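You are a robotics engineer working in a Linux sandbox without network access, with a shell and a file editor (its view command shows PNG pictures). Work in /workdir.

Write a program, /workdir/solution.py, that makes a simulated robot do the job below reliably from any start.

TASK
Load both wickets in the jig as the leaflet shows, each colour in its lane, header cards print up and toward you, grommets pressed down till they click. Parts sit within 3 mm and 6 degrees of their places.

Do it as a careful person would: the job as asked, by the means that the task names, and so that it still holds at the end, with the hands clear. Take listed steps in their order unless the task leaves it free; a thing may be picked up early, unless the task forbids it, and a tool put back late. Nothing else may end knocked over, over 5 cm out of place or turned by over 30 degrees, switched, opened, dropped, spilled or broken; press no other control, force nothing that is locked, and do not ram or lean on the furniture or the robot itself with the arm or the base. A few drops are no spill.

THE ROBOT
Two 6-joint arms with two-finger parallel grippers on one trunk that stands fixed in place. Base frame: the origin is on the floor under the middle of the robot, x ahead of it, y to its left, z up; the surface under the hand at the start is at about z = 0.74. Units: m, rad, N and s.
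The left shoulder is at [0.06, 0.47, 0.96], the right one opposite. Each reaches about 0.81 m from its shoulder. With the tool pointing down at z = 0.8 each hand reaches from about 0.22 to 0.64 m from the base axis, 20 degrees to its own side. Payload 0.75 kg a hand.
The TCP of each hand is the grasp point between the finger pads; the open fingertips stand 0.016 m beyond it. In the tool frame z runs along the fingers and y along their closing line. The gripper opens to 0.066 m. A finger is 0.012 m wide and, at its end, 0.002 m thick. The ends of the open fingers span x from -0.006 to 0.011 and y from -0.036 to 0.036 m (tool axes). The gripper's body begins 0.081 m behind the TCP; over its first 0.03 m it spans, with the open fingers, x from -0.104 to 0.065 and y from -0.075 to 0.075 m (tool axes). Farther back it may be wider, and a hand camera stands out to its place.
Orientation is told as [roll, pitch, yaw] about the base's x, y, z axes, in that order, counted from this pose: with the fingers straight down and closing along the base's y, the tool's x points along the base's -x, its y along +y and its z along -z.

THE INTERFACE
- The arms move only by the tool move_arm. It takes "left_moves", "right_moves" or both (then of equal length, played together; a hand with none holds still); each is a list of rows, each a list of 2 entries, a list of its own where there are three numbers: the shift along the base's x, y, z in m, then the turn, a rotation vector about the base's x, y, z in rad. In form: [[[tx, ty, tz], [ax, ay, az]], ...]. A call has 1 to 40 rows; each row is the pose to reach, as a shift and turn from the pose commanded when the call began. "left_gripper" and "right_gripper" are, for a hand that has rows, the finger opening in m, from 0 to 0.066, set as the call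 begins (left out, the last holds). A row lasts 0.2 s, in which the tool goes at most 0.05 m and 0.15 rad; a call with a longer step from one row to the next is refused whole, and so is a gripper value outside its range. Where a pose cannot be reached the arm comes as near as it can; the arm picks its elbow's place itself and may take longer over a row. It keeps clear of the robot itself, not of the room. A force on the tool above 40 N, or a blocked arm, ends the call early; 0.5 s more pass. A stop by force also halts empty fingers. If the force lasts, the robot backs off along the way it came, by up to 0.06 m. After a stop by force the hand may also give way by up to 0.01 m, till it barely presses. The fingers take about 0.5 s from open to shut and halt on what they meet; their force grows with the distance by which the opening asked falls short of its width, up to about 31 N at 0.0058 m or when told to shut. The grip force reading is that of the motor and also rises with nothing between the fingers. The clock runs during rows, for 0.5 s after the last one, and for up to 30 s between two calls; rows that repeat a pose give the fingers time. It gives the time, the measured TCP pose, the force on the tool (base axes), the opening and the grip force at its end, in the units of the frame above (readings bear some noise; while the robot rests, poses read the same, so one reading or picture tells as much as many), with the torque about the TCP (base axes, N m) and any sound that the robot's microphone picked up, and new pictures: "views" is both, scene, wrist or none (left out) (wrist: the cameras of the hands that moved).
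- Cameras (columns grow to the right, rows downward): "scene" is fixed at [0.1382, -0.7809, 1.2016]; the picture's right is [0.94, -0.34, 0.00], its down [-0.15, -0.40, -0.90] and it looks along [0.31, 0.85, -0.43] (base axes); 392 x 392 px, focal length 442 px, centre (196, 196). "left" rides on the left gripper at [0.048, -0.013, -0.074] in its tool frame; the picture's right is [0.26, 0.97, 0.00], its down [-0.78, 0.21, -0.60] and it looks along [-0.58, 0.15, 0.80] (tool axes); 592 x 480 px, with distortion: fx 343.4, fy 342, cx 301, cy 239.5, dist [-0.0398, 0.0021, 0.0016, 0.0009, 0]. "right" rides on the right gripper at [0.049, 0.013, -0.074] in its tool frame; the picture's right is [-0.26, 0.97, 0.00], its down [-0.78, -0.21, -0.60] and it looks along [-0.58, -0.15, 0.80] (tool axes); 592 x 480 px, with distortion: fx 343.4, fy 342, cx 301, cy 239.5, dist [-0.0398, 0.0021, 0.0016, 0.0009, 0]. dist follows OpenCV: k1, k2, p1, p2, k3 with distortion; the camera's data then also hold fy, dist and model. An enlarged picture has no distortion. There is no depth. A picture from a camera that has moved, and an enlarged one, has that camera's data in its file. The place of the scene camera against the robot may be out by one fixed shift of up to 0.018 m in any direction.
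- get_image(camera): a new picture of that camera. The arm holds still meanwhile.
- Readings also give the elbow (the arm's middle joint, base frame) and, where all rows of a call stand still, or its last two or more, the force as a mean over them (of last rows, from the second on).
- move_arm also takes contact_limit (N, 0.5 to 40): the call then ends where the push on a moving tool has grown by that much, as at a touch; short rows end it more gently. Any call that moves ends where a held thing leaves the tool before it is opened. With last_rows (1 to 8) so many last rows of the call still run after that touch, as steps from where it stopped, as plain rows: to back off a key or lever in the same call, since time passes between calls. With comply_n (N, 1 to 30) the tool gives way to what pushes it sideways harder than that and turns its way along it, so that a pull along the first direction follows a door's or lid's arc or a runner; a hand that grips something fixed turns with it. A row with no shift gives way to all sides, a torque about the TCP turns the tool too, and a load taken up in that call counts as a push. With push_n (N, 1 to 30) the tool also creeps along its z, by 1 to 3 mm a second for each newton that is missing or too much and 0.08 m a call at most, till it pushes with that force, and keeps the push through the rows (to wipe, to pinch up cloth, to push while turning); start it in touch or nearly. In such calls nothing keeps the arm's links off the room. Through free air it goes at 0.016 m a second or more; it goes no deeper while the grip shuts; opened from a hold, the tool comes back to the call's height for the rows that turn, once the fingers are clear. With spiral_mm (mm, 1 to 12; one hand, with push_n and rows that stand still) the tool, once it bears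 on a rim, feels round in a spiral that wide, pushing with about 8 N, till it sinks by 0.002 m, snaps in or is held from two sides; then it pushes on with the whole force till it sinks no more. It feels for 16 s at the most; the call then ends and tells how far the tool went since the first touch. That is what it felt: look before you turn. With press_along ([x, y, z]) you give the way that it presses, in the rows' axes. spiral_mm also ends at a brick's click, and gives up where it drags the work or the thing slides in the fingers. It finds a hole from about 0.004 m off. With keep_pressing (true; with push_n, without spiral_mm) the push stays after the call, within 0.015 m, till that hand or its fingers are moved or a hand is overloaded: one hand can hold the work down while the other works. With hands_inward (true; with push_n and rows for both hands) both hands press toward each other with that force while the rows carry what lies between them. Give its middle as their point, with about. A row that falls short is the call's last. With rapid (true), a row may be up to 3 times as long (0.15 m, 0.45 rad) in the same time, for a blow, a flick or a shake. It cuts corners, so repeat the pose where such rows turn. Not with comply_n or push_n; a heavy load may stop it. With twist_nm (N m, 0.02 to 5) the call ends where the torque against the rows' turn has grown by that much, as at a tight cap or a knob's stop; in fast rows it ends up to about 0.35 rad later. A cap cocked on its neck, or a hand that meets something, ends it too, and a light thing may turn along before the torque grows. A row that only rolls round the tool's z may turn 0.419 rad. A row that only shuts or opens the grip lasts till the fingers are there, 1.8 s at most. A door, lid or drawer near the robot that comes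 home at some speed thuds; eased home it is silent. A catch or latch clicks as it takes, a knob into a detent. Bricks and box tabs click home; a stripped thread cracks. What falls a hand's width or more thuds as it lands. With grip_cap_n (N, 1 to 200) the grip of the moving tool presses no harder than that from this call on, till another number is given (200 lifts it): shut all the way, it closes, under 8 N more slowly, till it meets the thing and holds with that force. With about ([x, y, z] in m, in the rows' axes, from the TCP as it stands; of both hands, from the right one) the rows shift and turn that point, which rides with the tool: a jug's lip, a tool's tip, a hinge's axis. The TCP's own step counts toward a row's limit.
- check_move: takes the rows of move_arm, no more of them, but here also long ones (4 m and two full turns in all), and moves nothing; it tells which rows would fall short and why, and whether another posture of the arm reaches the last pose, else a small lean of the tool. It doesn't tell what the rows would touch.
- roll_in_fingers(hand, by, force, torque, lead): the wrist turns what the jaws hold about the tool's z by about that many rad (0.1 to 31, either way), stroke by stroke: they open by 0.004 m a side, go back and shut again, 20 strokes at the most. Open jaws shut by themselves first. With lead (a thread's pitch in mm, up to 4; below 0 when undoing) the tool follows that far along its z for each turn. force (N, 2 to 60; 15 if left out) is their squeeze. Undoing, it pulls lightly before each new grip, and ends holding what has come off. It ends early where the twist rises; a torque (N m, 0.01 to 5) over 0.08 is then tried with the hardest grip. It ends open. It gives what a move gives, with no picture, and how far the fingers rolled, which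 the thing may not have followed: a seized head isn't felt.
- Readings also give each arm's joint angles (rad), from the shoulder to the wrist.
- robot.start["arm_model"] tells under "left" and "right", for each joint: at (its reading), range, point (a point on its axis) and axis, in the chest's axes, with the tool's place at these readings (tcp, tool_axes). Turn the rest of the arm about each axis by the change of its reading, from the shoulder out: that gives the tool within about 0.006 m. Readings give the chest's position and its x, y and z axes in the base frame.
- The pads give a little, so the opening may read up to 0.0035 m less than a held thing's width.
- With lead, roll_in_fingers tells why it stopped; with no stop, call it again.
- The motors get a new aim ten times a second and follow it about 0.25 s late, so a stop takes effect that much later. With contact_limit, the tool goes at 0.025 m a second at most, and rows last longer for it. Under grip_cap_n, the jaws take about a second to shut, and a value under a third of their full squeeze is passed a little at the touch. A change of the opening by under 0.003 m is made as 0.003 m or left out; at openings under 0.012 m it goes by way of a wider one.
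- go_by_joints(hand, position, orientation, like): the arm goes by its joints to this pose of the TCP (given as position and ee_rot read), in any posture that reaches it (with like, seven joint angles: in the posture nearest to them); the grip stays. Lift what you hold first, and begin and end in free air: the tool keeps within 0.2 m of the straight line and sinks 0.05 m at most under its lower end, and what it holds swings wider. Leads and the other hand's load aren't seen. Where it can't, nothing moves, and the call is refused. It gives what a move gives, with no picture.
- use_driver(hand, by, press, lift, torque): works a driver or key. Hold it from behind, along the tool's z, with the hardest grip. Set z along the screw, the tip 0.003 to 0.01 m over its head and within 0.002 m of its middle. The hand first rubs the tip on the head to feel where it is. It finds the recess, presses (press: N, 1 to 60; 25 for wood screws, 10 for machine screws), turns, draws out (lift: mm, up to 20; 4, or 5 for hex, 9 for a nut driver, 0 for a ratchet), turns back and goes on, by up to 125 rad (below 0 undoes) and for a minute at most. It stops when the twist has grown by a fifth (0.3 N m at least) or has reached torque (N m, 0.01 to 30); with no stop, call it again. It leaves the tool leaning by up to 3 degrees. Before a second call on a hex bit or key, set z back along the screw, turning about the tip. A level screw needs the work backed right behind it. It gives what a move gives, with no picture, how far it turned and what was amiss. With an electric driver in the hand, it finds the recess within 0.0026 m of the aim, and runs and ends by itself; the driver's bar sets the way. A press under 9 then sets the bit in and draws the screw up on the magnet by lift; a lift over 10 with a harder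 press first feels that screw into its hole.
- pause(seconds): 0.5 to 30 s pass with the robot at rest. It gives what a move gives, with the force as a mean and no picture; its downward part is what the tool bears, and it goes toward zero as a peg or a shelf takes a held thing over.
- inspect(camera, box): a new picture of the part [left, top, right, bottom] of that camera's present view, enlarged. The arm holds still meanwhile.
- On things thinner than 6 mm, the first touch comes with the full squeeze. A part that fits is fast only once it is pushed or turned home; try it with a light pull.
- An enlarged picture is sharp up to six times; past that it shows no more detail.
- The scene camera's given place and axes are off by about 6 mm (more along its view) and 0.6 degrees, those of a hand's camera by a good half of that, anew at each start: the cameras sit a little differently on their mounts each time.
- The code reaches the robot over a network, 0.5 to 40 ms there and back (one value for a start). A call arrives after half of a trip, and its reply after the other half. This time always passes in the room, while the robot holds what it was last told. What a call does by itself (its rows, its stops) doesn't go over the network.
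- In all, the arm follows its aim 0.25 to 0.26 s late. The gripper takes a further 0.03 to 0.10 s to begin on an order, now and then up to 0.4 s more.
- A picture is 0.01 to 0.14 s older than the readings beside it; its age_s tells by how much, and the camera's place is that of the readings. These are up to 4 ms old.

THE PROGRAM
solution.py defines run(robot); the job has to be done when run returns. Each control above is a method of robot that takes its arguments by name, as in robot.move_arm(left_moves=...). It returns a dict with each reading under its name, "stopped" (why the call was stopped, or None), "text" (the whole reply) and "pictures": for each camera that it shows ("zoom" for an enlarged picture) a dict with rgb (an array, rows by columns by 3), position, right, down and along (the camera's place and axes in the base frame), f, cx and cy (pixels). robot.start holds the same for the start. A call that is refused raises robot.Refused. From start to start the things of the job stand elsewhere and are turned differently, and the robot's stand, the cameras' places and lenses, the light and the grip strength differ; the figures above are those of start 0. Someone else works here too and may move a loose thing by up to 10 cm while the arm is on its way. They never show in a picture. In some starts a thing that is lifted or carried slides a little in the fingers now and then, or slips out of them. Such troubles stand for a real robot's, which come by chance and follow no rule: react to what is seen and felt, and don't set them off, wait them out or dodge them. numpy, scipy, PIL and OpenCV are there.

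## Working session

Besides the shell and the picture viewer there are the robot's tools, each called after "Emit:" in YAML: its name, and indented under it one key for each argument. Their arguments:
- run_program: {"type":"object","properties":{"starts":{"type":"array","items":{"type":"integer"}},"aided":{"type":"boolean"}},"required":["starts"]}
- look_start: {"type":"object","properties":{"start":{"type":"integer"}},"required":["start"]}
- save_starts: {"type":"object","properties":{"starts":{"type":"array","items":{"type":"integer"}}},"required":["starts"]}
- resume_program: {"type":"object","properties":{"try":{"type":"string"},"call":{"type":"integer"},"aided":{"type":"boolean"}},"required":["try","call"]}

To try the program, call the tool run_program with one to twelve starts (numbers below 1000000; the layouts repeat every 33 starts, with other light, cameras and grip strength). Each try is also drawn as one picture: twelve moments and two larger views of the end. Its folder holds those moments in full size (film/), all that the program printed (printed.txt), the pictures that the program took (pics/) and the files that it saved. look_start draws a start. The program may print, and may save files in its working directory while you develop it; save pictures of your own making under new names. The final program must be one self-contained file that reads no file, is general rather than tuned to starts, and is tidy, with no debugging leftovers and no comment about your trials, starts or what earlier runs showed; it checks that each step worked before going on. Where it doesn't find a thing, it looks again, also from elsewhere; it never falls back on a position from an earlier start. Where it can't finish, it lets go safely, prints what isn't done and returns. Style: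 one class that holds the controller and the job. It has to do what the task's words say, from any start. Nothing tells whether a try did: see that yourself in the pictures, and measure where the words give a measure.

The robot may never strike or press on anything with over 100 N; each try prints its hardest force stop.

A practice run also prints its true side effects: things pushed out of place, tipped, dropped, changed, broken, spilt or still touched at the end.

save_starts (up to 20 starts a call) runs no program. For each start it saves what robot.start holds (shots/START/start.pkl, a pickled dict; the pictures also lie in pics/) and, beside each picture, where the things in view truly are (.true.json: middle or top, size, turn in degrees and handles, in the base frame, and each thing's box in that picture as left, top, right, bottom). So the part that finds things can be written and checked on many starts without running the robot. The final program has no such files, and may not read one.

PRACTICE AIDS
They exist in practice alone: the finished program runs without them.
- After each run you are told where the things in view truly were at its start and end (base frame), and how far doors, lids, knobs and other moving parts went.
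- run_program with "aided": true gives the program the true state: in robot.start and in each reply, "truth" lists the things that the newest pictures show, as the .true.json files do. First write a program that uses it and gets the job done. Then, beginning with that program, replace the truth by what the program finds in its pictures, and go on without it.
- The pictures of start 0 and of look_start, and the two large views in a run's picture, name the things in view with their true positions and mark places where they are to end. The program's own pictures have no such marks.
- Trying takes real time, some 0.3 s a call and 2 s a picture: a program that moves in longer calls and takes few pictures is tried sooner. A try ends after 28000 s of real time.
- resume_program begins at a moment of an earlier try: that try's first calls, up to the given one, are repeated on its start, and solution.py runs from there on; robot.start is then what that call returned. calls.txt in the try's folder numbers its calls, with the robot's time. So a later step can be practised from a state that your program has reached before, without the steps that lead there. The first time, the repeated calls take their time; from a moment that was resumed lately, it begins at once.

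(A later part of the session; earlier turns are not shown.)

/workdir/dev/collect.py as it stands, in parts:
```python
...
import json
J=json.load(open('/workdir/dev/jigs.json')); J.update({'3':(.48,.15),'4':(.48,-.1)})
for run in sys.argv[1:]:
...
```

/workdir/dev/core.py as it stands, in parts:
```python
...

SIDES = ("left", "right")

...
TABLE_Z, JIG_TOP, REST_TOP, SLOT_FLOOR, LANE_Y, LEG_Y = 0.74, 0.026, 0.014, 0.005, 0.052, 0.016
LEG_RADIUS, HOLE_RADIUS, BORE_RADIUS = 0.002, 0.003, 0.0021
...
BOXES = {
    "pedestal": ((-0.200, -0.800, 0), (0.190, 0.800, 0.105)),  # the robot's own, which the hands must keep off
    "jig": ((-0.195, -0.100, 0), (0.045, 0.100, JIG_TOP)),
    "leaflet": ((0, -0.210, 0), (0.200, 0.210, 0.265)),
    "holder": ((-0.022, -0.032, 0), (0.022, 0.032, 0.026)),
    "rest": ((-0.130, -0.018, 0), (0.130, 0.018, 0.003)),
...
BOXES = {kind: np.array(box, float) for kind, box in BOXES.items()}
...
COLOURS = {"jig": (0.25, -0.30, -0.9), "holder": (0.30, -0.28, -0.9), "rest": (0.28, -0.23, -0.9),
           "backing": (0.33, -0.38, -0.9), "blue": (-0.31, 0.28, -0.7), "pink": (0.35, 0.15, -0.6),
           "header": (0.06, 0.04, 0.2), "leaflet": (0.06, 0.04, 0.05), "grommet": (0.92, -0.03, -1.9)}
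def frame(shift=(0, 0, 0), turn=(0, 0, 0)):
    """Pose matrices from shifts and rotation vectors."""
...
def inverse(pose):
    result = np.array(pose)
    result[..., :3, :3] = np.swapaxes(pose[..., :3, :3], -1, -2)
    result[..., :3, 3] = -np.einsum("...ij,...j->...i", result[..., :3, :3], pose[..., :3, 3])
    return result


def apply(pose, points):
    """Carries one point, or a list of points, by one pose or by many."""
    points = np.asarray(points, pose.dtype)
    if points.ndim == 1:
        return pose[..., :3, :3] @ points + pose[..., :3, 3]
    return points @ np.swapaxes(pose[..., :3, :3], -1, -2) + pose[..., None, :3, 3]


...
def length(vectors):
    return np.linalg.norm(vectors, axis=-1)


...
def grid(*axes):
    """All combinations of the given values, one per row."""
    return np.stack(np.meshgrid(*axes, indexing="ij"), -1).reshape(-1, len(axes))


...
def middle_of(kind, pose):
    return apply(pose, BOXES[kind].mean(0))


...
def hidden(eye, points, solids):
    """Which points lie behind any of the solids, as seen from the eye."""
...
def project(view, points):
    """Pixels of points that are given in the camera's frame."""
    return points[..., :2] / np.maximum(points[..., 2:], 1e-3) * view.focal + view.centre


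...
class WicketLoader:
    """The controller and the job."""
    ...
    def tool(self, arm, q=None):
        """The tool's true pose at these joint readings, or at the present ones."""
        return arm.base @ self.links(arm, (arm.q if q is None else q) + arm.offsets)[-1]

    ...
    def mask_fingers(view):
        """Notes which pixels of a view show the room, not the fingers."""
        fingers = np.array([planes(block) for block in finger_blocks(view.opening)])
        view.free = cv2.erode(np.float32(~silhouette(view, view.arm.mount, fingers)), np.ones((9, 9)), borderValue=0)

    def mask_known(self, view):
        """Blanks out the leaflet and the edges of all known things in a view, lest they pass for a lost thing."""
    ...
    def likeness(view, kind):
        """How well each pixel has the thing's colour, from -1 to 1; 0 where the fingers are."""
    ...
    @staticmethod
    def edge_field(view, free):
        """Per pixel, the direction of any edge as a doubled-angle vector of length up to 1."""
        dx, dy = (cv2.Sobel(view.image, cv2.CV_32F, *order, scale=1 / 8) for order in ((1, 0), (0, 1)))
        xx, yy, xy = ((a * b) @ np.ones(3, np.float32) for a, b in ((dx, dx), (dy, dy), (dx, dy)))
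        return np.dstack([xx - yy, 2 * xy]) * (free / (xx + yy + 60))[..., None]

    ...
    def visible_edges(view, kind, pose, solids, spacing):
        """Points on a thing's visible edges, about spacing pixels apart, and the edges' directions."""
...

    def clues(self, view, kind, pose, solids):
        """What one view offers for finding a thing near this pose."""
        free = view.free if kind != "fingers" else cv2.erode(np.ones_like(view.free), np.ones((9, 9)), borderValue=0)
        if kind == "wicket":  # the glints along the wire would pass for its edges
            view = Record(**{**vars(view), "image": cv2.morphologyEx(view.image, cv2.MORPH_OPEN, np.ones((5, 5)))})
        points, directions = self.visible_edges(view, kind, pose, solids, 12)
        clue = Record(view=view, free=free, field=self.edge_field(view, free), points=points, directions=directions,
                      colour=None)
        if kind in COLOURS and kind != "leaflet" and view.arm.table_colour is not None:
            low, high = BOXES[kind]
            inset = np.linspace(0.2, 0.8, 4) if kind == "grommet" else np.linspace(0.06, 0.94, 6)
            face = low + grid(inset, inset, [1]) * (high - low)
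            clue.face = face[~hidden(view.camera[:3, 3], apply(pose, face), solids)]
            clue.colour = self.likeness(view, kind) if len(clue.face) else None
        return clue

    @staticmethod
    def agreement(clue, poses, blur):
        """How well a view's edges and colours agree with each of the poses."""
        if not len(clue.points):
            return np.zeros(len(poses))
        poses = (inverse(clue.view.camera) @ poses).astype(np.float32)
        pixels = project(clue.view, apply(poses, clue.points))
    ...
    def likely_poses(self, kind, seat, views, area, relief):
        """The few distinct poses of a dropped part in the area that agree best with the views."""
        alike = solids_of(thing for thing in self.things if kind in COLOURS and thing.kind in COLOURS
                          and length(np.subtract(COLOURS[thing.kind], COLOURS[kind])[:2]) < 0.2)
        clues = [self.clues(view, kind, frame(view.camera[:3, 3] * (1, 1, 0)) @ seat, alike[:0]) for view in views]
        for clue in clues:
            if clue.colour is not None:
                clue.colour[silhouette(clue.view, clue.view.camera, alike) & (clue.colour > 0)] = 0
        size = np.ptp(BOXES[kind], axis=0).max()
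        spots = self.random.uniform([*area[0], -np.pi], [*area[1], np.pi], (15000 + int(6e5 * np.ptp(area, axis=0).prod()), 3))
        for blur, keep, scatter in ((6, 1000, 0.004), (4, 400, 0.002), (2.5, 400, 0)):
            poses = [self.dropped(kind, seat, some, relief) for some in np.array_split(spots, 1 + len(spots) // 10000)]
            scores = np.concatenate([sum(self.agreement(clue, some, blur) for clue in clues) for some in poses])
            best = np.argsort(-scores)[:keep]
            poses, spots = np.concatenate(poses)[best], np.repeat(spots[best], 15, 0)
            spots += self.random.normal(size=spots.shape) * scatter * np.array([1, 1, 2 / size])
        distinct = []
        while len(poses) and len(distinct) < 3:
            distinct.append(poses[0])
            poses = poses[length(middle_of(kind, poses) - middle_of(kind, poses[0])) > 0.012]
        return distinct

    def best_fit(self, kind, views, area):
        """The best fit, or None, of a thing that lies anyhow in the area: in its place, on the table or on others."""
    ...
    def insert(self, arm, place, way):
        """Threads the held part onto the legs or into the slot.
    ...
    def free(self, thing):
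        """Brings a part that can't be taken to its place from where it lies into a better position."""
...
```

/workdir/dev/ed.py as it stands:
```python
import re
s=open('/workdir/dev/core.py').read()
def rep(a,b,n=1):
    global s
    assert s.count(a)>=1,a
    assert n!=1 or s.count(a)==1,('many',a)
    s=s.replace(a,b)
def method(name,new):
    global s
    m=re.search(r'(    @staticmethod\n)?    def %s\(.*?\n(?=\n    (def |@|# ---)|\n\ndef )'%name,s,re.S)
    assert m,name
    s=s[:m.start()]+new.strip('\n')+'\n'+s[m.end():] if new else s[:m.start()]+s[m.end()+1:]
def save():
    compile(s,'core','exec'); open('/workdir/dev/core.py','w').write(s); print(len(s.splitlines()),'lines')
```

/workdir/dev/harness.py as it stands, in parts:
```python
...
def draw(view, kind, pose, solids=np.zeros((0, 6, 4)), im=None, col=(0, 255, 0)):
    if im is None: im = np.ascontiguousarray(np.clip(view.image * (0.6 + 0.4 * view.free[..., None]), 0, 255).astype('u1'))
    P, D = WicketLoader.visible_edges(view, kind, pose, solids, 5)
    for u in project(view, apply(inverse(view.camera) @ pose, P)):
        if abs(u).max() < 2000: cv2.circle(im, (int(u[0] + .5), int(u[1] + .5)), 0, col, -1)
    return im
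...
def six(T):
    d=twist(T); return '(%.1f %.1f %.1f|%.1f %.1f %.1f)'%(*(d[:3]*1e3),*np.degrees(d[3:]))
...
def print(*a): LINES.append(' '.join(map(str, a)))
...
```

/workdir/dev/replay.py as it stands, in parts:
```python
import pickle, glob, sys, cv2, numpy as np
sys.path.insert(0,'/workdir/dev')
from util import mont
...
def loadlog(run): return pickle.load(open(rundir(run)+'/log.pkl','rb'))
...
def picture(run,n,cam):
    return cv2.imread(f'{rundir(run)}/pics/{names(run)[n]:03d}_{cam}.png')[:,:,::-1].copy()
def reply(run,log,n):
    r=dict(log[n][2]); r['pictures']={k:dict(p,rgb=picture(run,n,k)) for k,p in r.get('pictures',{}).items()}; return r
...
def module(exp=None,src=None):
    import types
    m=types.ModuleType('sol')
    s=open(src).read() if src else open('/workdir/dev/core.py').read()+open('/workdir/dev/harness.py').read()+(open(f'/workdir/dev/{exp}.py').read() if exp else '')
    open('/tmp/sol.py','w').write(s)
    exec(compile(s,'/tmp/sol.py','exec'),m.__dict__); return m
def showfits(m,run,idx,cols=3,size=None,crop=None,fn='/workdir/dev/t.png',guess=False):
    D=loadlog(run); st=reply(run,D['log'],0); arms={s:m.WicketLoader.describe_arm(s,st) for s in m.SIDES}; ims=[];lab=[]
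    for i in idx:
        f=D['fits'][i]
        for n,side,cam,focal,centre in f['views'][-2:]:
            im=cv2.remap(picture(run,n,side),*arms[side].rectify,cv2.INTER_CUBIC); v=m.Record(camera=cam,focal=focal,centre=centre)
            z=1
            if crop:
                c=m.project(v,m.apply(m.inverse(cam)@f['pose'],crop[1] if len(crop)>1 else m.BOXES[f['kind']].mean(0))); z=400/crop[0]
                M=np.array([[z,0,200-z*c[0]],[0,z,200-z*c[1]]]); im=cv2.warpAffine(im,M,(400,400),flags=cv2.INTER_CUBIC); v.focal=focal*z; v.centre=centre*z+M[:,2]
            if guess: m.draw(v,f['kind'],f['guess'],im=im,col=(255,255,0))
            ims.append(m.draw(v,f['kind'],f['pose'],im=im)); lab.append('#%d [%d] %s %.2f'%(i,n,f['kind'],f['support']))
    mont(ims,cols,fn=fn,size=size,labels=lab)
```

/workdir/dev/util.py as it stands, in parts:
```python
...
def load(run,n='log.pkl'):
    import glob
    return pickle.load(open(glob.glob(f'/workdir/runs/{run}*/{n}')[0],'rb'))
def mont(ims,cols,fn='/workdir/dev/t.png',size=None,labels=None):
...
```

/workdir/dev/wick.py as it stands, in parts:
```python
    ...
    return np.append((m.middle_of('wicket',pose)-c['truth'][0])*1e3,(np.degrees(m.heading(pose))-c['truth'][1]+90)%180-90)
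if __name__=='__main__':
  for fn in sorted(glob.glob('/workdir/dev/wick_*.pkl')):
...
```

Emit:
run_program:
  starts: [2,5,10,11,12,13]
  aided: true

```text
start 2: the program ran to its end; ended at 1451 s after 895 calls; force stops 0; side effects: none; picture: runs/034_start2/film.png
truly, at the start (base frame, m): wire wicket middle [0.487, 0.237, 0.786], turned -90.0 degrees; backing card middle [0.342, 0.458, 0.756], turned -87.0 degrees; blue bag wad middle [0.585, 0.117, 0.747], turned 178.0 degrees; blue bag wad middle [0.282, 0.279, 0.747], turned -68.0 degrees; header card middle [0.494, 0.467, 0.756], turned -87.0 degrees; backing card middle [0.323, -0.245, 0.756], turned -81.0 degrees; pink bag wad middle [0.343, -0.061, 0.747], turned -81.0 degrees; pink bag wad middle [0.328, -0.15, 0.747], turned -91.0 degrees; header card middle [0.473, -0.221, 0.756], turned -81.0 degrees; rubber grommet middle [0.609, 0.344, 0.746], turned 58.0 degrees; rubber grommet middle [0.658, -0.13, 0.746], turned -102.0 degrees; rubber grommet middle [0.565, -0.159, 0.746], turned 129.0 degrees; card rest middle [0.37, -0.237, 0.747], turned -81.0 degrees; wire holder middle [0.487, 0.237, 0.753], turned -90.0 degrees; wire holder middle [0.493, -0.043, 0.753], turned -104.0 degrees; card rest middle [0.389, 0.461, 0.747], turned -87.0 degrees
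truly, at the end (base frame, m): backing card middle [0.402, 0.152, 0.768], turned -90.0 degrees; blue bag wad middle [0.403, 0.153, 0.791], turned 90.0 degrees; blue bag wad middle [0.402, 0.152, 0.777], turned -90.0 degrees; header card middle [0.352, 0.305, 0.742], turned 76.0 degrees; pink bag wad middle [0.402, 0.048, 0.777], turned -90.0 degrees; pink bag wad middle [0.402, 0.047, 0.791], turned -90.0 degrees; header card middle [0.473, -0.221, 0.756], turned -81.0 degrees; rubber grommet middle [0.609, 0.344, 0.746], turned 58.0 degrees; rubber grommet middle [0.464, 0.317, 0.746], turned -11.0 degrees; card rest middle [0.389, 0.461, 0.747], turned -87.0 degrees; card rest middle [0.369, -0.237, 0.747], turned -81.0 degrees; wire holder middle [0.484, 0.238, 0.753], turned -90.0 degrees
real 763 s ['Trouble: dropped', 'Trouble: the left arm was stopped: stopped in row 9 (left hand): the h', "Trouble: the backing isn't where it was", 'Trouble: dropped', 'Trouble: a header lies print down', "Trouble: the header isn't where it was", 'Trouble: a header lies print down', 'Trouble: the left arm was stopped: stopped in row 8 (left hand): the h']

start 5: the program ran to its end; ended at 593 s after 298 calls; force stops 0; side effects: none; picture: runs/034_start5/film.png
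truly, at the start (base frame, m): wire wicket middle [0.522, 0.161, 0.786], turned -113.0 degrees; backing card middle [0.35, 0.383, 0.756], turned -107.0 degrees; blue bag wad middle [0.326, 0.154, 0.747], turned -94.0 degrees; blue bag wad middle [0.31, 0.252, 0.747], turned -89.0 degrees; header card middle [0.495, 0.338, 0.756], turned -107.0 degrees; wire wicket middle [0.485, -0.228, 0.786], turned -96.0 degrees; backing card middle [0.407, -0.375, 0.756], turned -106.0 degrees; pink bag wad middle [0.336, -0.175, 0.747], turned -84.0 degrees; pink bag wad middle [0.334, -0.257, 0.747], turned -89.0 degrees; header card middle [0.554, -0.416, 0.756], turned -106.0 degrees; rubber grommet middle [0.564, 0.04, 0.746], turned 28.0 degrees; rubber grommet middle [0.619, 0.231, 0.746], turned 24.0 degrees; rubber grommet middle [0.541, -0.283, 0.746], turned 37.0 degrees; rubber grommet middle [0.542, -0.193, 0.746], turned 146.0 degrees; card rest middle [0.452, -0.388, 0.747], turned -106.0 degrees; wire holder middle [0.485, -0.228, 0.753], turned -96.0 degrees
truly, at the end (base frame, m): backing card middle [0.35, 0.383, 0.756], turned -107.0 degrees; blue bag wad middle [0.326, 0.154, 0.747], turned -94.0 degrees; blue bag wad middle [0.31, 0.252, 0.747], turned -89.0 degrees; header card middle [0.495, 0.338, 0.756], turned -107.0 degrees; wire wicket middle [0.538, -0.187, 0.742], turned -104.0 degrees; backing card middle [0.407, -0.375, 0.756], turned -106.0 degrees; pink bag wad middle [0.336, -0.175, 0.747], turned -84.0 degrees; pink bag wad middle [0.334, -0.257, 0.747], turned -89.0 degrees; header card middle [0.554, -0.416, 0.756], turned -106.0 degrees; rubber grommet middle [0.464, 0.226, 0.746], turned -1.0 degrees; rubber grommet middle [0.619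, 0.231, 0.746], turned 24.0 degrees; card rest middle [0.452, -0.388, 0.747], turned -106.0 degrees; card rest middle [0.395, 0.369, 0.747], turned -107.0 degrees; wire holder middle [0.483, -0.229, 0.753], turned -96.0 degrees
real 387 s ['Trouble: dropped', "Trouble: the wicket can't be reached", "Trouble: the wicket can't be reached", "Trouble: the wicket can't be reached", "Trouble: the wicket can't be reached", "Trouble: the wicket can't be reached", "Trouble: the wicket can't be reached", "Trouble: the wicket can't be reached"]

start 10: the program ran to its end; ended at 1364 s after 637 calls; force stops 1, the hardest at 40 N; side effects: none; picture: runs/034_start10/film.png
truly, at the start (base frame, m): wire wicket middle [0.54, 0.253, 0.786], turned -59.0 degrees; backing card middle [0.406, 0.412, 0.756], turned -89.0 degrees; blue bag wad middle [0.345, 0.206, 0.747], turned -104.0 degrees; blue bag wad middle [0.362, 0.309, 0.747], turned -93.0 degrees; header card middle [0.558, 0.414, 0.756], turned -89.0 degrees; wire wicket middle [0.578, -0.119, 0.786], turned -98.0 degrees; backing card middle [0.388, -0.341, 0.756], turned -86.0 degrees; pink bag wad middle [0.358, -0.131, 0.747], turned -89.0 degrees; pink bag wad middle [0.401, -0.215, 0.747], turned -87.0 degrees; header card middle [0.539, -0.33, 0.756], turned -86.0 degrees; rubber grommet middle [0.552, 0.47, 0.746], turned -49.0 degrees; rubber grommet middle [0.632, -0.301, 0.746], turned 47.0 degrees; card rest middle [0.435, -0.337, 0.747], turned -86.0 degrees; wire holder middle [0.54, 0.253, 0.753], turned -59.0 degrees; wire holder middle [0.578, -0.119, 0.753], turned -98.0 degrees; card rest middle [0.453, 0.413, 0.747], turned -89.0 degrees
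truly, at the end (base frame, m): wire wicket middle [0.53, 0.102, 0.786], turned -90.0 degrees; backing card middle [0.406, 0.412, 0.756], turned -89.0 degrees; blue bag wad middle [0.345, 0.206, 0.747], turned -104.0 degrees; blue bag wad middle [0.362, 0.309, 0.747], turned -93.0 degrees; header card middle [0.558, 0.414, 0.756], turned -89.0 degrees; wire wicket middle [0.366, 0.002, 0.768], turned -172.0 degrees; backing card middle [0.388, -0.341, 0.756], turned -86.0 degrees; pink bag wad middle [0.358, -0.131, 0.747], turned -89.0 degrees; pink bag wad middle [0.401, -0.215, 0.747], turned -87.0 degrees; header card middle [0.539, -0.33, 0.756], turned -86.0 degrees; rubber grommet middle [0.506, 0.33, 0.746], turned -46.0 degrees; card rest middle [0.453, 0.413, 0.747], turned -89.0 degrees; card rest middle [0.435, -0.337, 0.747], turned -86.0 degrees
real 766 s ['Trouble: dropped', "Trouble: the wicket isn't where it was", 'Trouble: the left arm was stopped: stopped in row 1 (left hand): the f', "Trouble: the wicket isn't where it was", 'Trouble: no wicket was found', 'Trouble: no wicket was found', 'Trouble: no wicket was found', 'Trouble: no wicket was found']

start 11: the program ran to its end; ended at 437 s after 219 calls; force stops 0; side effects: none; picture: runs/034_start11/film.png
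truly, at the start (base frame, m): wire wicket middle [0.59, 0.179, 0.786], turned -78.0 degrees; backing card middle [0.449, 0.428, 0.756], turned -81.0 degrees; blue bag wad middle [0.337, 0.224, 0.747], turned 96.0 degrees; blue bag wad middle [0.332, 0.319, 0.747], turned -89.0 degrees; header card middle [0.599, 0.453, 0.756], turned -81.0 degrees; backing card middle [0.348, -0.295, 0.756], turned -90.0 degrees; pink bag wad middle [0.363, -0.129, 0.747], turned -92.0 degrees; pink bag wad middle [0.374, -0.217, 0.747], turned -90.0 degrees; header card middle [0.5, -0.295, 0.756], turned -90.0 degrees; rubber grommet middle [0.551, 0.293, 0.746], turned 46.0 degrees; rubber grommet middle [0.621, 0.027, 0.746], turned 169.0 degrees; rubber grommet middle [0.482, -0.357, 0.746], turned -115.0 degrees; card rest middle [0.395, -0.295, 0.747], turned -90.0 degrees; wire holder middle [0.597, -0.051, 0.753], turned -106.0 degrees; wire holder middle [0.59, 0.179, 0.753], turned -78.0 degrees
truly, at the end (base frame, m): wire wicket middle [0.48, 0.102, 0.786], turned -91.0 degrees; backing card middle [0.449, 0.428, 0.756], turned -81.0 degrees; blue bag wad middle [0.337, 0.224, 0.747], turned 96.0 degrees; blue bag wad middle [0.332, 0.319, 0.747], turned -89.0 degrees; header card middle [0.599, 0.453, 0.756], turned -81.0 degrees; wire wicket middle [0.568, -0.031, 0.781], turned -102.0 degrees; backing card middle [0.348, -0.295, 0.756], turned -90.0 degrees; pink bag wad middle [0.363, -0.129, 0.747], turned -92.0 degrees; pink bag wad middle [0.374, -0.217, 0.747], turned -90.0 degrees; header card middle [0.5, -0.295, 0.756], turned -90.0 degrees; rubber grommet middle [0.551, 0.293, 0.746], turned 46.0 degrees; rubber grommet middle [0.621, 0.027, 0.746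], turned 169.0 degrees; wire holder middle [0.597, -0.052, 0.753], turned -107.0 degrees; card rest middle [0.395, -0.295, 0.747], turned -90.0 degrees; leaflet middle [0.748, 0.048, 0.873], turned -91.0 degrees; card rest middle [0.495, 0.435, 0.747], turned -81.0 degrees
real 299 s ['Trouble: dropped', "Trouble: the wicket isn't where it was", "Trouble: the wicket isn't where it was", "Trouble: the wicket can't be reached", "Trouble: the wicket can't be reached", "Trouble: the wicket can't be reached", "Trouble: the wicket can't be reached", "Trouble: the wicket can't be reached"]

start 12: the program ran to its end; ended at 1032 s after 499 calls; force stops 0; side effects: none; picture: runs/034_start12/film.png
truly, at the start (base frame, m): wire wicket middle [0.568, 0.196, 0.786], turned -123.0 degrees; backing card middle [0.463, 0.36, 0.756], turned -86.0 degrees; blue bag wad middle [0.378, 0.155, 0.747], turned -106.0 degrees; blue bag wad middle [0.422, 0.255, 0.747], turned -89.0 degrees; header card middle [0.615, 0.372, 0.756], turned -86.0 degrees; wire wicket middle [0.614, -0.189, 0.786], turned -92.0 degrees; backing card middle [0.398, -0.345, 0.756], turned -90.0 degrees; pink bag wad middle [0.402, -0.151, 0.747], turned -106.0 degrees; pink bag wad middle [0.418, -0.264, 0.747], turned -92.0 degrees; header card middle [0.55, -0.345, 0.756], turned -90.0 degrees; rubber grommet middle [0.46, 0.434, 0.746], turned 30.0 degrees; rubber grommet middle [0.544, -0.42, 0.746], turned -136.0 degrees; rubber grommet middle [0.599, -0.12, 0.746], turned -176.0 degrees; card rest middle [0.445, -0.345, 0.747], turned -90.0 degrees; wire holder middle [0.568, 0.196, 0.753], turned -123.0 degrees; wire holder middle [0.614, -0.189, 0.753], turned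 -92.0 degrees
truly, at the end (base frame, m): wire wicket middle [0.643, 0.074, 0.742], turned 80.0 degrees; backing card middle [0.463, 0.36, 0.756], turned -86.0 degrees; blue bag wad middle [0.378, 0.155, 0.747], turned -106.0 degrees; blue bag wad middle [0.422, 0.255, 0.747], turned -89.0 degrees; header card middle [0.615, 0.372, 0.756], turned -86.0 degrees; backing card middle [0.398, -0.345, 0.756], turned -90.0 degrees; pink bag wad middle [0.402, -0.151, 0.747], turned -106.0 degrees; pink bag wad middle [0.418, -0.264, 0.747], turned -92.0 degrees; header card middle [0.55, -0.345, 0.756], turned -90.0 degrees; rubber grommet middle [0.628, 0.307, 0.746], turned -69.0 degrees; rubber grommet middle [0.544, -0.42, 0.746], turned -136.0 degrees; card rest middle [0.445, -0.345, 0.747], turned -90.0 degrees; card rest middle [0.51, 0.364, 0.747], turned -86.0 degrees
real 644 s ['Trouble: dropped', 'Trouble: no wicket was found', 'Trouble: no wicket was found', 'Trouble: no wicket was found', 'Trouble: no wicket was found', 'Trouble: no wicket was found', 'Trouble: no wicket was found', 'Trouble: no wicket was found']

start 13: the program ran to its end; ended at 1672 s after 1067 calls; force stops 1, the hardest at 40 N; side effects: none; picture: runs/034_start13/film.png
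truly, at the start (base frame, m): wire wicket middle [0.515, 0.308, 0.786], turned -118.0 degrees; backing card middle [0.342, 0.484, 0.756], turned -93.0 degrees; blue bag wad middle [0.329, 0.304, 0.747], turned -92.0 degrees; blue bag wad middle [0.341, 0.4, 0.747], turned -91.0 degrees; header card middle [0.494, 0.475, 0.756], turned -93.0 degrees; backing card middle [0.348, -0.195, 0.756], turned -90.0 degrees; pink bag wad middle [0.38, -0.017, 0.747], turned 84.0 degrees; pink bag wad middle [0.368, -0.112, 0.747], turned -93.0 degrees; header card middle [0.5, -0.195, 0.756], turned -90.0 degrees; rubber grommet middle [0.469, 0.372, 0.746], turned -70.0 degrees; rubber grommet middle [0.344, 0.557, 0.746], turned 165.0 degrees; rubber grommet middle [0.349, -0.27, 0.746], turned 139.0 degrees; rubber grommet middle [0.489, -0.083, 0.746], turned 141.0 degrees; card rest middle [0.395, -0.195, 0.747], turned -90.0 degrees; wire holder middle [0.515, 0.308, 0.753], turned -118.0 degrees; wire holder middle [0.557, 0.067, 0.753], turned -71.0 degrees
truly, at the end (base frame, m): wire wicket middle [0.48, 0.202, 0.786], turned -90.0 degrees; backing card middle [0.402, 0.202, 0.768], turned -90.0 degrees; blue bag wad middle [0.402, 0.202, 0.777], turned -90.0 degrees; blue bag wad middle [0.402, 0.203, 0.791], turned 90.0 degrees; header card middle [0.474, 0.203, 0.8], turned -90.0 degrees; pink bag wad middle [0.402, 0.099, 0.777], turned -90.0 degrees; pink bag wad middle [0.403, 0.098, 0.791], turned -90.0 degrees; header card middle [0.475, 0.099, 0.8], turned -90.0 degrees; rubber grommet middle [0.487, 0.444, 0.747], turned 78.0 degrees; rubber grommet middle [0.48, 0.218, 0.808], turned 73.0 degrees; rubber grommet middle [0.349, -0.27, 0.746], turned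 139.0 degrees; wire holder middle [0.512, 0.31, 0.753], turned -118.0 degrees; card rest middle [0.389, 0.481, 0.747], turned -93.0 degrees; wire holder middle [0.557, 0.067, 0.753], turned -71.0 degrees; leaflet middle [0.746, 0.09, 0.873], turned -95.0 degrees; card rest middle [0.395, -0.195, 0.747], turned -90.0 degrees
solution.py:223: RuntimeWarning: divide by zero encountered in scalar divide
  across *= radius / length(across)
solution.py:223: RuntimeWarning: invalid value encountered in multiply
  across *= radius / length(across)
, frame(view.camera[:3, 3] * (1, 1, 0)) @ seat, alike[:0]) for view in views]
             ~~~~~~~~~~^^^^^^^^^^^^^^^^^^^^^^^^^^^^^^^^^^^^^^^^^^^^^^^^^^^^^^^^^^^^^^^^^^^^^
  File "solution.py", line 704, in clues
    points, directions = self.visible_edges(view, kind, pose, solids, 12)
                         ~~~~~~~~~~~~~~~~~~^^^^^^^^^^^^^^^^^^^^^^^^^^^^^^
  File "solution.py", line 669, in visible_edges
    count = max(1, int(span * slant / distance * view.focal / spacing))
                   ~~~^^^^^^^^^^^^^^^^^^^^^^^^^^^^^^^^^^^^^^^^^^^^^^^^
ValueError: cannot convert float NaN to integer

real 835 s ['Trouble: dropped', 'Trouble: the left arm was stopped: stopped in row 1 (left hand): the f', 'Trouble: the left arm was stopped: stopped in row 7 (left hand): the h', 'Trouble: dropped', 'Trouble: a header lies print down', 'Trouble: the left arm was stopped: stopped in row 23 (left hand): the ', "Trouble: the header isn't where it was", "Trouble: the header isn't where it was"]
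```

```bash
cd /workdir; f(){ echo "== $1"; sed 's/stopped in row [0-9]* ([a-z]* hand): //; s/; the commanded pose.*//' runs/034_start$1/dev.txt | grep -v "^Trouble: the .* arm was\|TEXT\|Trouble: dropped" | cut -c1-125 | awk '!s[$0]++' | sed -n "$2"; }; f 5 1,24p; f 10 4,26p; f 11 4,24p; f 12 1,8p
```

```text
== 5
[75] PICK grom l c5.3 y-45 l25 at(0,0,6) VIA(-16,225,0,-29)
  [95] put_down (-15.7 225.0 0.0|0.0 0.0 -28.7)
[106] PICK wick l c0.9 y-0 l15 at(1,0,50)
  [140] thread x13 (0.2 0.5 -6.9)
  [149] seated [-0.3  0.4  0.3] s0.97 true[ 0. -0. -0.] y-1 t0 
[149] PICK wick r c1.0 y-0 l15 at(1,0,50)
  [171] DROP wicket [  22. -179.  110.]
  [188] best_fit wicket 6s #94 0.11 0.37 0.32 0.55 0.29 0.44 -> 0.55
  [195] best_fit wicket 3s #100 0.14 0.32 0.31 0.26 0.28 
  [206] best_fit wicket 9s #107 0.71 0.35 0.59 0.38 0.43 0.26 0.23 -> 0.59
  [213] best_fit wicket 6s #114 0.00 0.77 0.30 0.30 
  [224] best_fit wicket 11s #120 0.17 0.54 0.78 0.92 0.22 0.34 0.36 -> 0.54
  [231] best_fit wicket 5s #127 1.00 0.53 0.37 0.47 -> 0.53
  [242] best_fit wicket 6s #133 0.16 0.61 0.29 0.43 0.43 0.44 -> 0.61
  [249] best_fit wicket 3s #139 0.00 0.00 0.00 0.37 0.24 0.13 0.12 
  [260] best_fit wicket 5s #148 0.14 0.43 0.24 0.42 0.30 0.41 0.35 
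  [272] best_fit wicket 5s #157 0.00 0.34 0.39 0.21 0.59 0.47 -> 0.59
  [279] best_fit wicket 3s #163 0.00 0.22 0.21 0.36 0.47 0.49 
  [290] best_fit wicket 6s #171 0.00 0.49 0.58 0.58 0.54 0.58 -> 0.58
  [297] best_fit wicket 3s #177 0.00 0.66 0.46 0.12 0.26 0.33 0.24 -> 0.66
  [297] FOUND wicket [-292. -519.   43.] y179 t89 true[350. 332. -41.] y-14 t90
[297] SHOVE
Trouble: the wicket can't be reached
== 10
  [160] seated [ 0.5 -0.4 -0.7] s0.91 true[-0.  0.  1.] y0 t0 
[160] PICK wick r c3.2 y45 l25 at(1,-15,50)
  [177] DROP wicket [  44. -174.   92.]
  [195] best_fit wicket 6s #90 0.08 0.58 0.92 0.28 0.88 1.00 -> 0.58
  [201] best_fit wicket 5s #96 0.11 0.53 0.25 0.21 -> 0.53
  [213] best_fit wicket 8s #102 0.13 0.58 0.80 0.88 0.87 0.75 0.87 -> 0.58
  [219] best_fit wicket 6s #109 0.12 0.54 0.25 0.19 -> 0.54
  [231] best_fit wicket 12s #115 0.50 0.63 0.34 0.15 0.24 0.28 0.45 -> 0.63
  [237] best_fit wicket 3s #122 0.06 0.47 0.25 0.15 
  [249] best_fit wicket 6s #128 0.14 0.31 0.42 0.44 0.35 0.42 0.33 
  [261] best_fit wicket 5s #137 0.33 0.24 0.26 0.30 0.33 0.31 
  [273] best_fit wicket 5s #145 0.13 0.72 0.69 0.40 0.34 0.33 -> 0.72
  [280] best_fit wicket 3s #151 0.00 0.54 0.34 0.34 -> 0.54
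  [293] best_fit wicket 5s #157 0.00 0.39 0.28 0.59 -> 0.59
  [299] best_fit wicket 3s #161 0.00 0.20 0.27 0.50 
  [311] best_fit wicket 5s #167 0.31 0.39 0.38 0.41 0.45 0.43 
  [323] best_fit wicket 6s #175 0.00 0.33 0.29 0.25 0.48 
  [335] best_fit wicket 5s #182 0.00 0.59 0.42 0.61 0.43 -> 0.61
  [342] best_fit wicket 2s #187 0.00 0.52 0.40 -> 0.52
  [353] best_fit wicket 5s #192 0.00 0.40 0.39 0.37 0.14 0.41 
  [365] best_fit wicket 5s #200 0.00 0.37 0.33 0.34 0.32 0.32 0.30 
  [377] best_fit wicket 5s #209 0.00 0.53 0.54 0.49 0.40 0.39 0.44 -> 0.54
  [384] best_fit wicket 3s #216 0.00 0.42 0.43 0.42 0.30 0.37 0.39 
== 11
[122] PICK wick r c3.9 y45 l30 at(1,-15,50)
  [146] DROP wicket [ 91. -79.  97.]
  [164] best_fit wicket 5s #76 0.16 0.63 1.00 0.55 0.17 0.14 0.52 -> 0.63
  [173] best_fit wicket 4s #83 0.00 0.42 0.44 0.38 0.91 0.85 0.86 -> 0.86
  [173] FOUND wicket [170. -74.  41.] y-1 t6 true[-82.  -7.   0.] y-12 t0
[173] PICK wick r c10.4 y30 l45 at(1,-15,51)
Trouble: the wicket isn't where it was
  [190] best_fit wicket 6s #93 0.22 0.86 1.00 0.30 0.95 0.93 0.42 -> 0.93
  [196] best_fit wicket 6s #100 0.00 0.71 0.72 0.73 0.80 0.86 0.88 -> 0.72
  [196] FOUND wicket [ 162. -118.   14.] y179 t97 true[-74.  37.  27.] y-12 t0
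[196] PICK wick r c13.1 y75 l50 at(0,-15,69)
  [212] best_fit wicket 6s #110 0.26 0.52 0.14 0.60 0.42 0.63 0.56 -> 0.63
  [218] best_fit wicket 7s #117 0.00 0.51 0.96 0.40 0.88 0.85 0.67 -> 0.96
  [218] FOUND wicket [ 186. -169.    3.] y102 t88 true[-98.  88.  38.] y-12 t0
[218] SHOVE
Trouble: the wicket can't be reached
== 12
[76] PICK wick l c1.7 y-0 l25 at(1,0,50)
  [95] DROP wicket [ 31. 114. 129.]
  [109] best_fit wicket 5s #80 0.09 0.58 0.42 0.14 0.75 -> 0.58
  [115] best_fit wicket 3s #85 0.23 0.50 0.51 -> 0.51
  [124] best_fit wicket 5s #89 0.03 0.53 0.22 0.52 0.42 -> 0.53
  [130] best_fit wicket 2s #94 0.10 0.58 0.33 0.37 -> 0.58
  [140] best_fit wicket 5s #99 0.17 0.85 0.14 0.31 -> 0.85
  [146] best_fit wicket 4s #103 0.07 0.56 0.41 0.42 -> 0.56
```

```bash
cd /workdir; cat > dev/t13.py <<'E'
import sys,json; sys.path.insert(0,'/workdir/dev')
from replay import *
m=module(); J=json.load(open('/workdir/dev/jigs.json'))
def setup(run,k):
    D=loadlog(run); e=D['extra'][k]; job=m.WicketLoader(m.Record(start=reply(run,D['log'],0)))
    for a,d in zip(job.arms,e['arms']): vars(a).update(d)
    job.things=[m.Record(**t) for t in e['things']]; job.places=[m.Record(kind=k,pose=p,thing=None) for k,p in e['places']]; views=[]
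    for n,side,q,opening in e['views']:
        arm=job.arms[side=='right']; im=cv2.remap(picture(run,n,side).astype('f4'),*arm.rectify,cv2.INTER_CUBIC,borderMode=cv2.BORDER_REPLICATE)
        v=m.Record(arm=arm,q=q,n=n,opening=opening,image=cv2.GaussianBlur(im,(0,0),.7),focal=arm.focal,centre=arm.centre,camera=job.tool(arm,q)@arm.mount); job.mask_fingers(v); job.mask_known(v); views.append(v)
    return job,e,views
if __name__=='__main__':
  ims=[]
  for s,c in((5,(.538,-.187,.742)),(10,(.366,.002,.768)),(11,(.568,-.031,.781)),(12,(.643,.074,.742))):
    job,e,views=setup(f'034_start{s}',0); p=np.subtract(c,(*J[str(s)],.74)); print(s,(e['area']*1e3).round().tolist(),(p*1e3).round())
    for v in views:
        u=m.project(v,m.apply(m.inverse(v.camera),p)); z=1.5
        ims.append(cv2.warpAffine(np.clip(v.image*(.6+.4*v.free[...,None]),0,255).astype('u1'),np.array([[z,0,150-z*u[0]],[0,z,130-z*u[1]]]),(300,260),flags=cv2.INTER_CUBIC))
  mont(ims,3,fn='/workdir/dev/t.png')
E
python dev/t13.py
```

```text
5 [[-118.0, -318.0], [162.0, -38.0]] [  58. -187.    2.]
10 [[-95.0, -314.0], [185.0, -34.0]] [-164.  -48.   28.]
11 [[-51.0, -219.0], [229.0, 61.0]] [ 88. -81.  41.]
12 [[-109.0, -26.0], [171.0, 254.0]] [113.  74.   2.]
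```

View /workdir/dev/t.png

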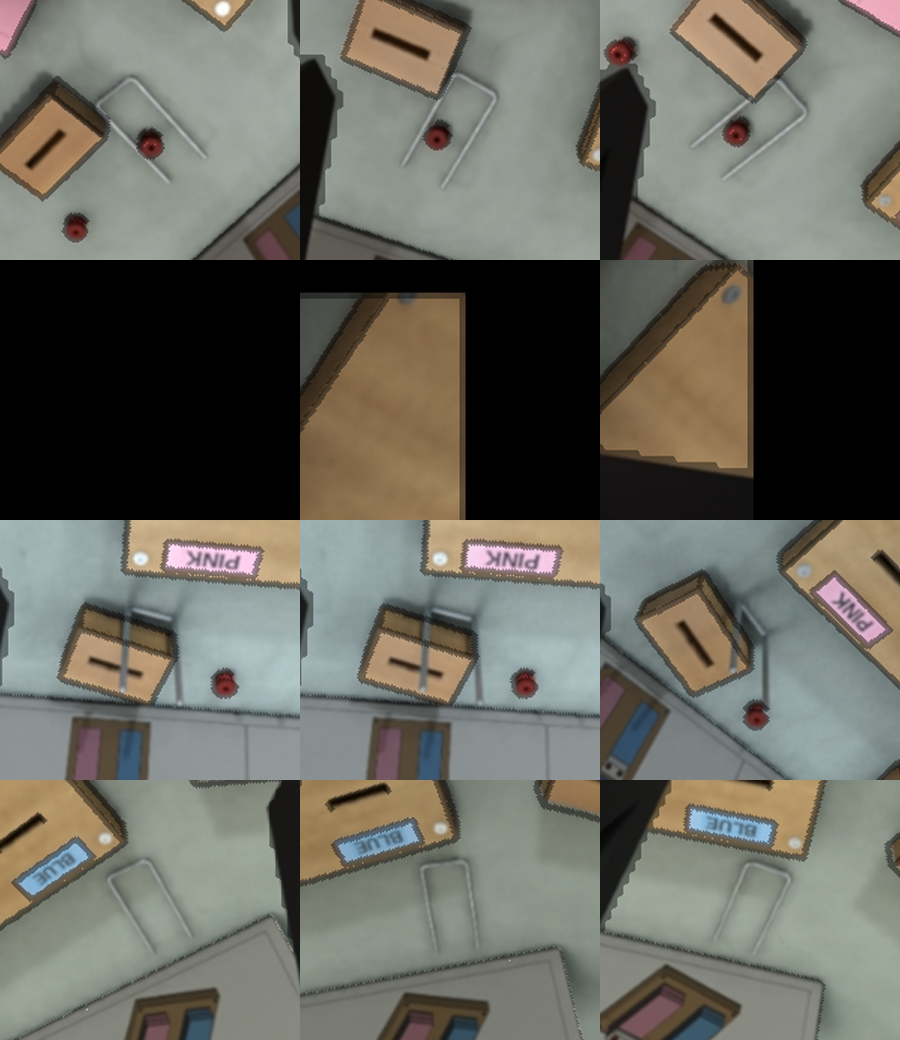

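```bash
cd /workdir; python - <<'E'
import sys; sys.path.insert(0,'/workdir/dev')
from ed import *
method('clues','''    def clues(self, view, kind, pose, solids):
        """What one view offers for finding a thing near this pose."""
        eye, (low, high) = view.camera[:3, 3], BOXES.get(kind, (0, 0))
        free = view.free if kind != "fingers" else cv2.erode(np.ones_like(view.free), np.ones((9, 9)), borderValue=0)
        points, directions = self.visible_edges(view, kind, pose, solids, 12)
        clue = Record(view=view, free=free, points=points, directions=directions, colour=None)
        if kind == "wicket":  # wire is known by being thin; the glints along it would pass for its edges
            size = 2 * int(3 * LEG_RADIUS * view.focal / length(middle_of(kind, pose) - eye)) + 3
            thin = view.image - cv2.medianBlur(np.uint8(np.clip(view.image, 0, 255)), size)
            contrast = cv2.blur((thin * thin) @ np.ones(3, np.float32), (3, 3))
            clue.colour, clue.thin = (contrast - WIRE) / (contrast + WIRE) * free, thin
            clue.view = Record(**{**vars(view), "image": cv2.morphologyEx(view.image, cv2.MORPH_OPEN, np.ones((5, 5)))})
            face = np.vstack([grid([0], [LEG_Y, -LEG_Y], np.linspace(0.008, 0.078, 10)), grid([0], np.linspace(-0.012, 0.012, 5), [0.002])])
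        elif kind in COLOURS and kind != "leaflet" and view.arm.table_colour is not None:
            inset = np.linspace(0.2, 0.8, 4) if kind == "grommet" else np.linspace(0.06, 0.94, 6)
            clue.colour, face = self.likeness(view, kind), low + grid(inset, inset, [1]) * (high - low)
        if clue.colour is not None:
            clue.face = face[~hidden(eye, apply(pose, face), solids)]
            clue.colour = clue.colour if len(clue.face) else None
        clue.field = self.edge_field(clue.view.image, free)
        return clue
''')
rep('''    def edge_field(view, free):''','''    def edge_field(image, free):''')
rep('cv2.Sobel(view.image,','cv2.Sobel(image,')
rep('''        clues = [self.clues(view, kind, frame(view.camera[:3, 3] * (1, 1, 0)) @ seat, alike[:0]) for view in views]
        for clue in clues:
''','''        clues = [self.clues(view, kind, frame(view.camera[:3, 3] * (1, 1, 0) + (0.1, 0, 0)) @ seat, alike[:0]) for view in views]
        for clue in clues:
            if kind == "wicket":
                clue.field = self.edge_field(GAIN * clue.thin, clue.free)
''')
rep('''        across *= radius / length(across)''' if False else '''    across *= radius / length(across)''','''    across *= radius / (length(across) + 1e-12)''')
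rep('SIDES = ("left", "right")','import os; WIRE = float(os.environ.get("WIRE", 60)); GAIN = float(os.environ.get("GAIN", 1.5))\nSIDES = ("left", "right")')
save()
E
cat > dev/t14.py <<'E'
from t13 import *
import time
def truth(run,n,slot):
    D=loadlog(run)
    for l in D['log'][n::-1]+D['log'][n:]:
        pass
    out=[]
    for k in range(n-8,n+1):
        for t in D['log'][k][2].get('truth') or []:
            if 'wicket' in t['name'] and D['log'][k][2].get('pictures') and abs(t['centre'][2]-.786)>.002: out.append((np.array(t['centre'])-slot,t['yaw']+90,t['tilt']))
    return out[-1] if out else None
for s,ks in eval(sys.argv[1]).items():
  run=s if isinstance(s,str) else f'034_start{s}'; slot=np.array((*J[run.split('start')[1]],.74))
  for k in ks:
    job,e,views=setup(run,k); T=truth(run,views[-1].n,slot); a=e['area']; fits=[]
    inside=T is not None and (T[0][:2]>a[0]-.01).all() and (T[0][:2]<a[1]+.01).all()
    old=job.fit_anyhow
    def fa(*x,**y): f=old(*x,**y); fits.append(f); return f
    job.fit_anyhow=fa; t=time.time(); b=job.best_fit('wicket',views,a)
    d=lambda f:'%s%s.%02d/.%02d'%('*'*(f is b),'T'*bool(T is not None and m.length(m.middle_of('wicket',f.pose)-T[0])<.006),min(99,100*f.support),min(99,100*f.colour))
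    print(s,k,'IN' if inside else '--','near' if np.ptp(a,axis=0)[0]<.1 else 'far',' '.join(d(f) for f in fits if f.count>20),flush=True)
E
cd dev; (python t14.py "{5:[0,2,3,4,11,12],10:[0,1,2,3]}" > /tmp/a.txt 2>&1 & python t14.py "{11:[0,1,2,3,4,5],12:[0,1,2,4]}" > /tmp/b.txt 2>&1; wait); cat /tmp/a.txt /tmp/b.txt
```

```text
1706 lines
5 0 IN far .23/.52 T.52/.99 .39/.64 .30/.54
5 2 IN far T.57/.91 *.50/.72 .34/.69 .45/.62
5 3 IN near T.77/.99 .36/.75 .39/.63
5 4 IN far .18/.30 T.54/.99 .49/.63 .41/.76
5 11 -- far .45/.43 .24/.55 .47/.67 *.55/.80 .50/.80 .37/.59
5 12 -- near .35/.87 .34/.83 .28/.72 .34/.61 .32/.60 .29/.74
10 0 IN far .07/.15 *T.61/.94 .53/.97 .49/.77
10 1 IN near .11/.21 *T.60/.98 .44/.90 .35/.85 .30/.86
10 2 IN far .13/.40 *T.56/.96 T.47/.80 .44/.79 .40/.74
10 3 IN near .04/.18 *T.52/.99 .39/.81 .44/.89 .47/.82
11 0 IN far .18/.41 .72/.99 .47/.93 *T.79/.95
11 1 -- near .93/.99 .89/.99 *.93/.99 .95/.99 .97/.99 .89/.99
11 2 IN far .19/.44 .87/.99 .91/.99 .35/.99 *T.75/.98
11 3 -- near .77/.86 *.96/.99 .91/.99 .90/.99 .88/.99 .92/.99
11 4 IN far .22/.48 .23/.94 .37/.99 .22/.70 *T.75/.97
11 5 -- near *.97/.99 .90/.99 .90/.99 .84/.99 .82/.99
12 0 IN far .11/.29 *T.57/.98 .34/.52 .38/.73
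12 1 IN near .08/.23 *.53/.99 .53/.87
12 2 IN far .05/.26 *T.55/.98 .38/.60 .38/.53 .38/.59
12 4 IN far .09/.34 *T.81/.99 .74/.93 .16/.99 .13/.99
```

```bash
cd /workdir/dev; cat > t15.py <<'E'
from t13 import *
ims=[]
for a in sys.argv[1:]:
    s,k=a.split(':'); job,e,views=setup(s if '_' in s else f'034_start{s}',int(k)); fits=[]; old=job.fit_anyhow
    def fa(*x,**y): f=old(*x,**y); fits.append(f); return f
    job.fit_anyhow=fa; b=job.best_fit(e['kind'],views,e['area']); v=views[1]; b=b or max(fits,key=lambda f:f.merit)
    im=None
    for f in fits: im=m.draw(v,e['kind'],f.pose,im=im,col=(255,0,0) if f is b else (0,255,0))
    c=job.clues(v,e['kind'],b.pose,np.zeros((0,6,4))); ims+=[im,np.uint8(np.dstack([c.colour*127+128]*3))]; print(m.six(b.pose),b.count,b.merit)
mont(ims,2,fn='/workdir/dev/t.png',size=(533,432))
E
python t15.py 11:1 5:2
```

```text
(186.4 -96.6 1.6|70.5 67.8 -68.6) 91 79
(3.5 -228.7 23.4|-0.8 -2.2 -5.4) 133 1
```

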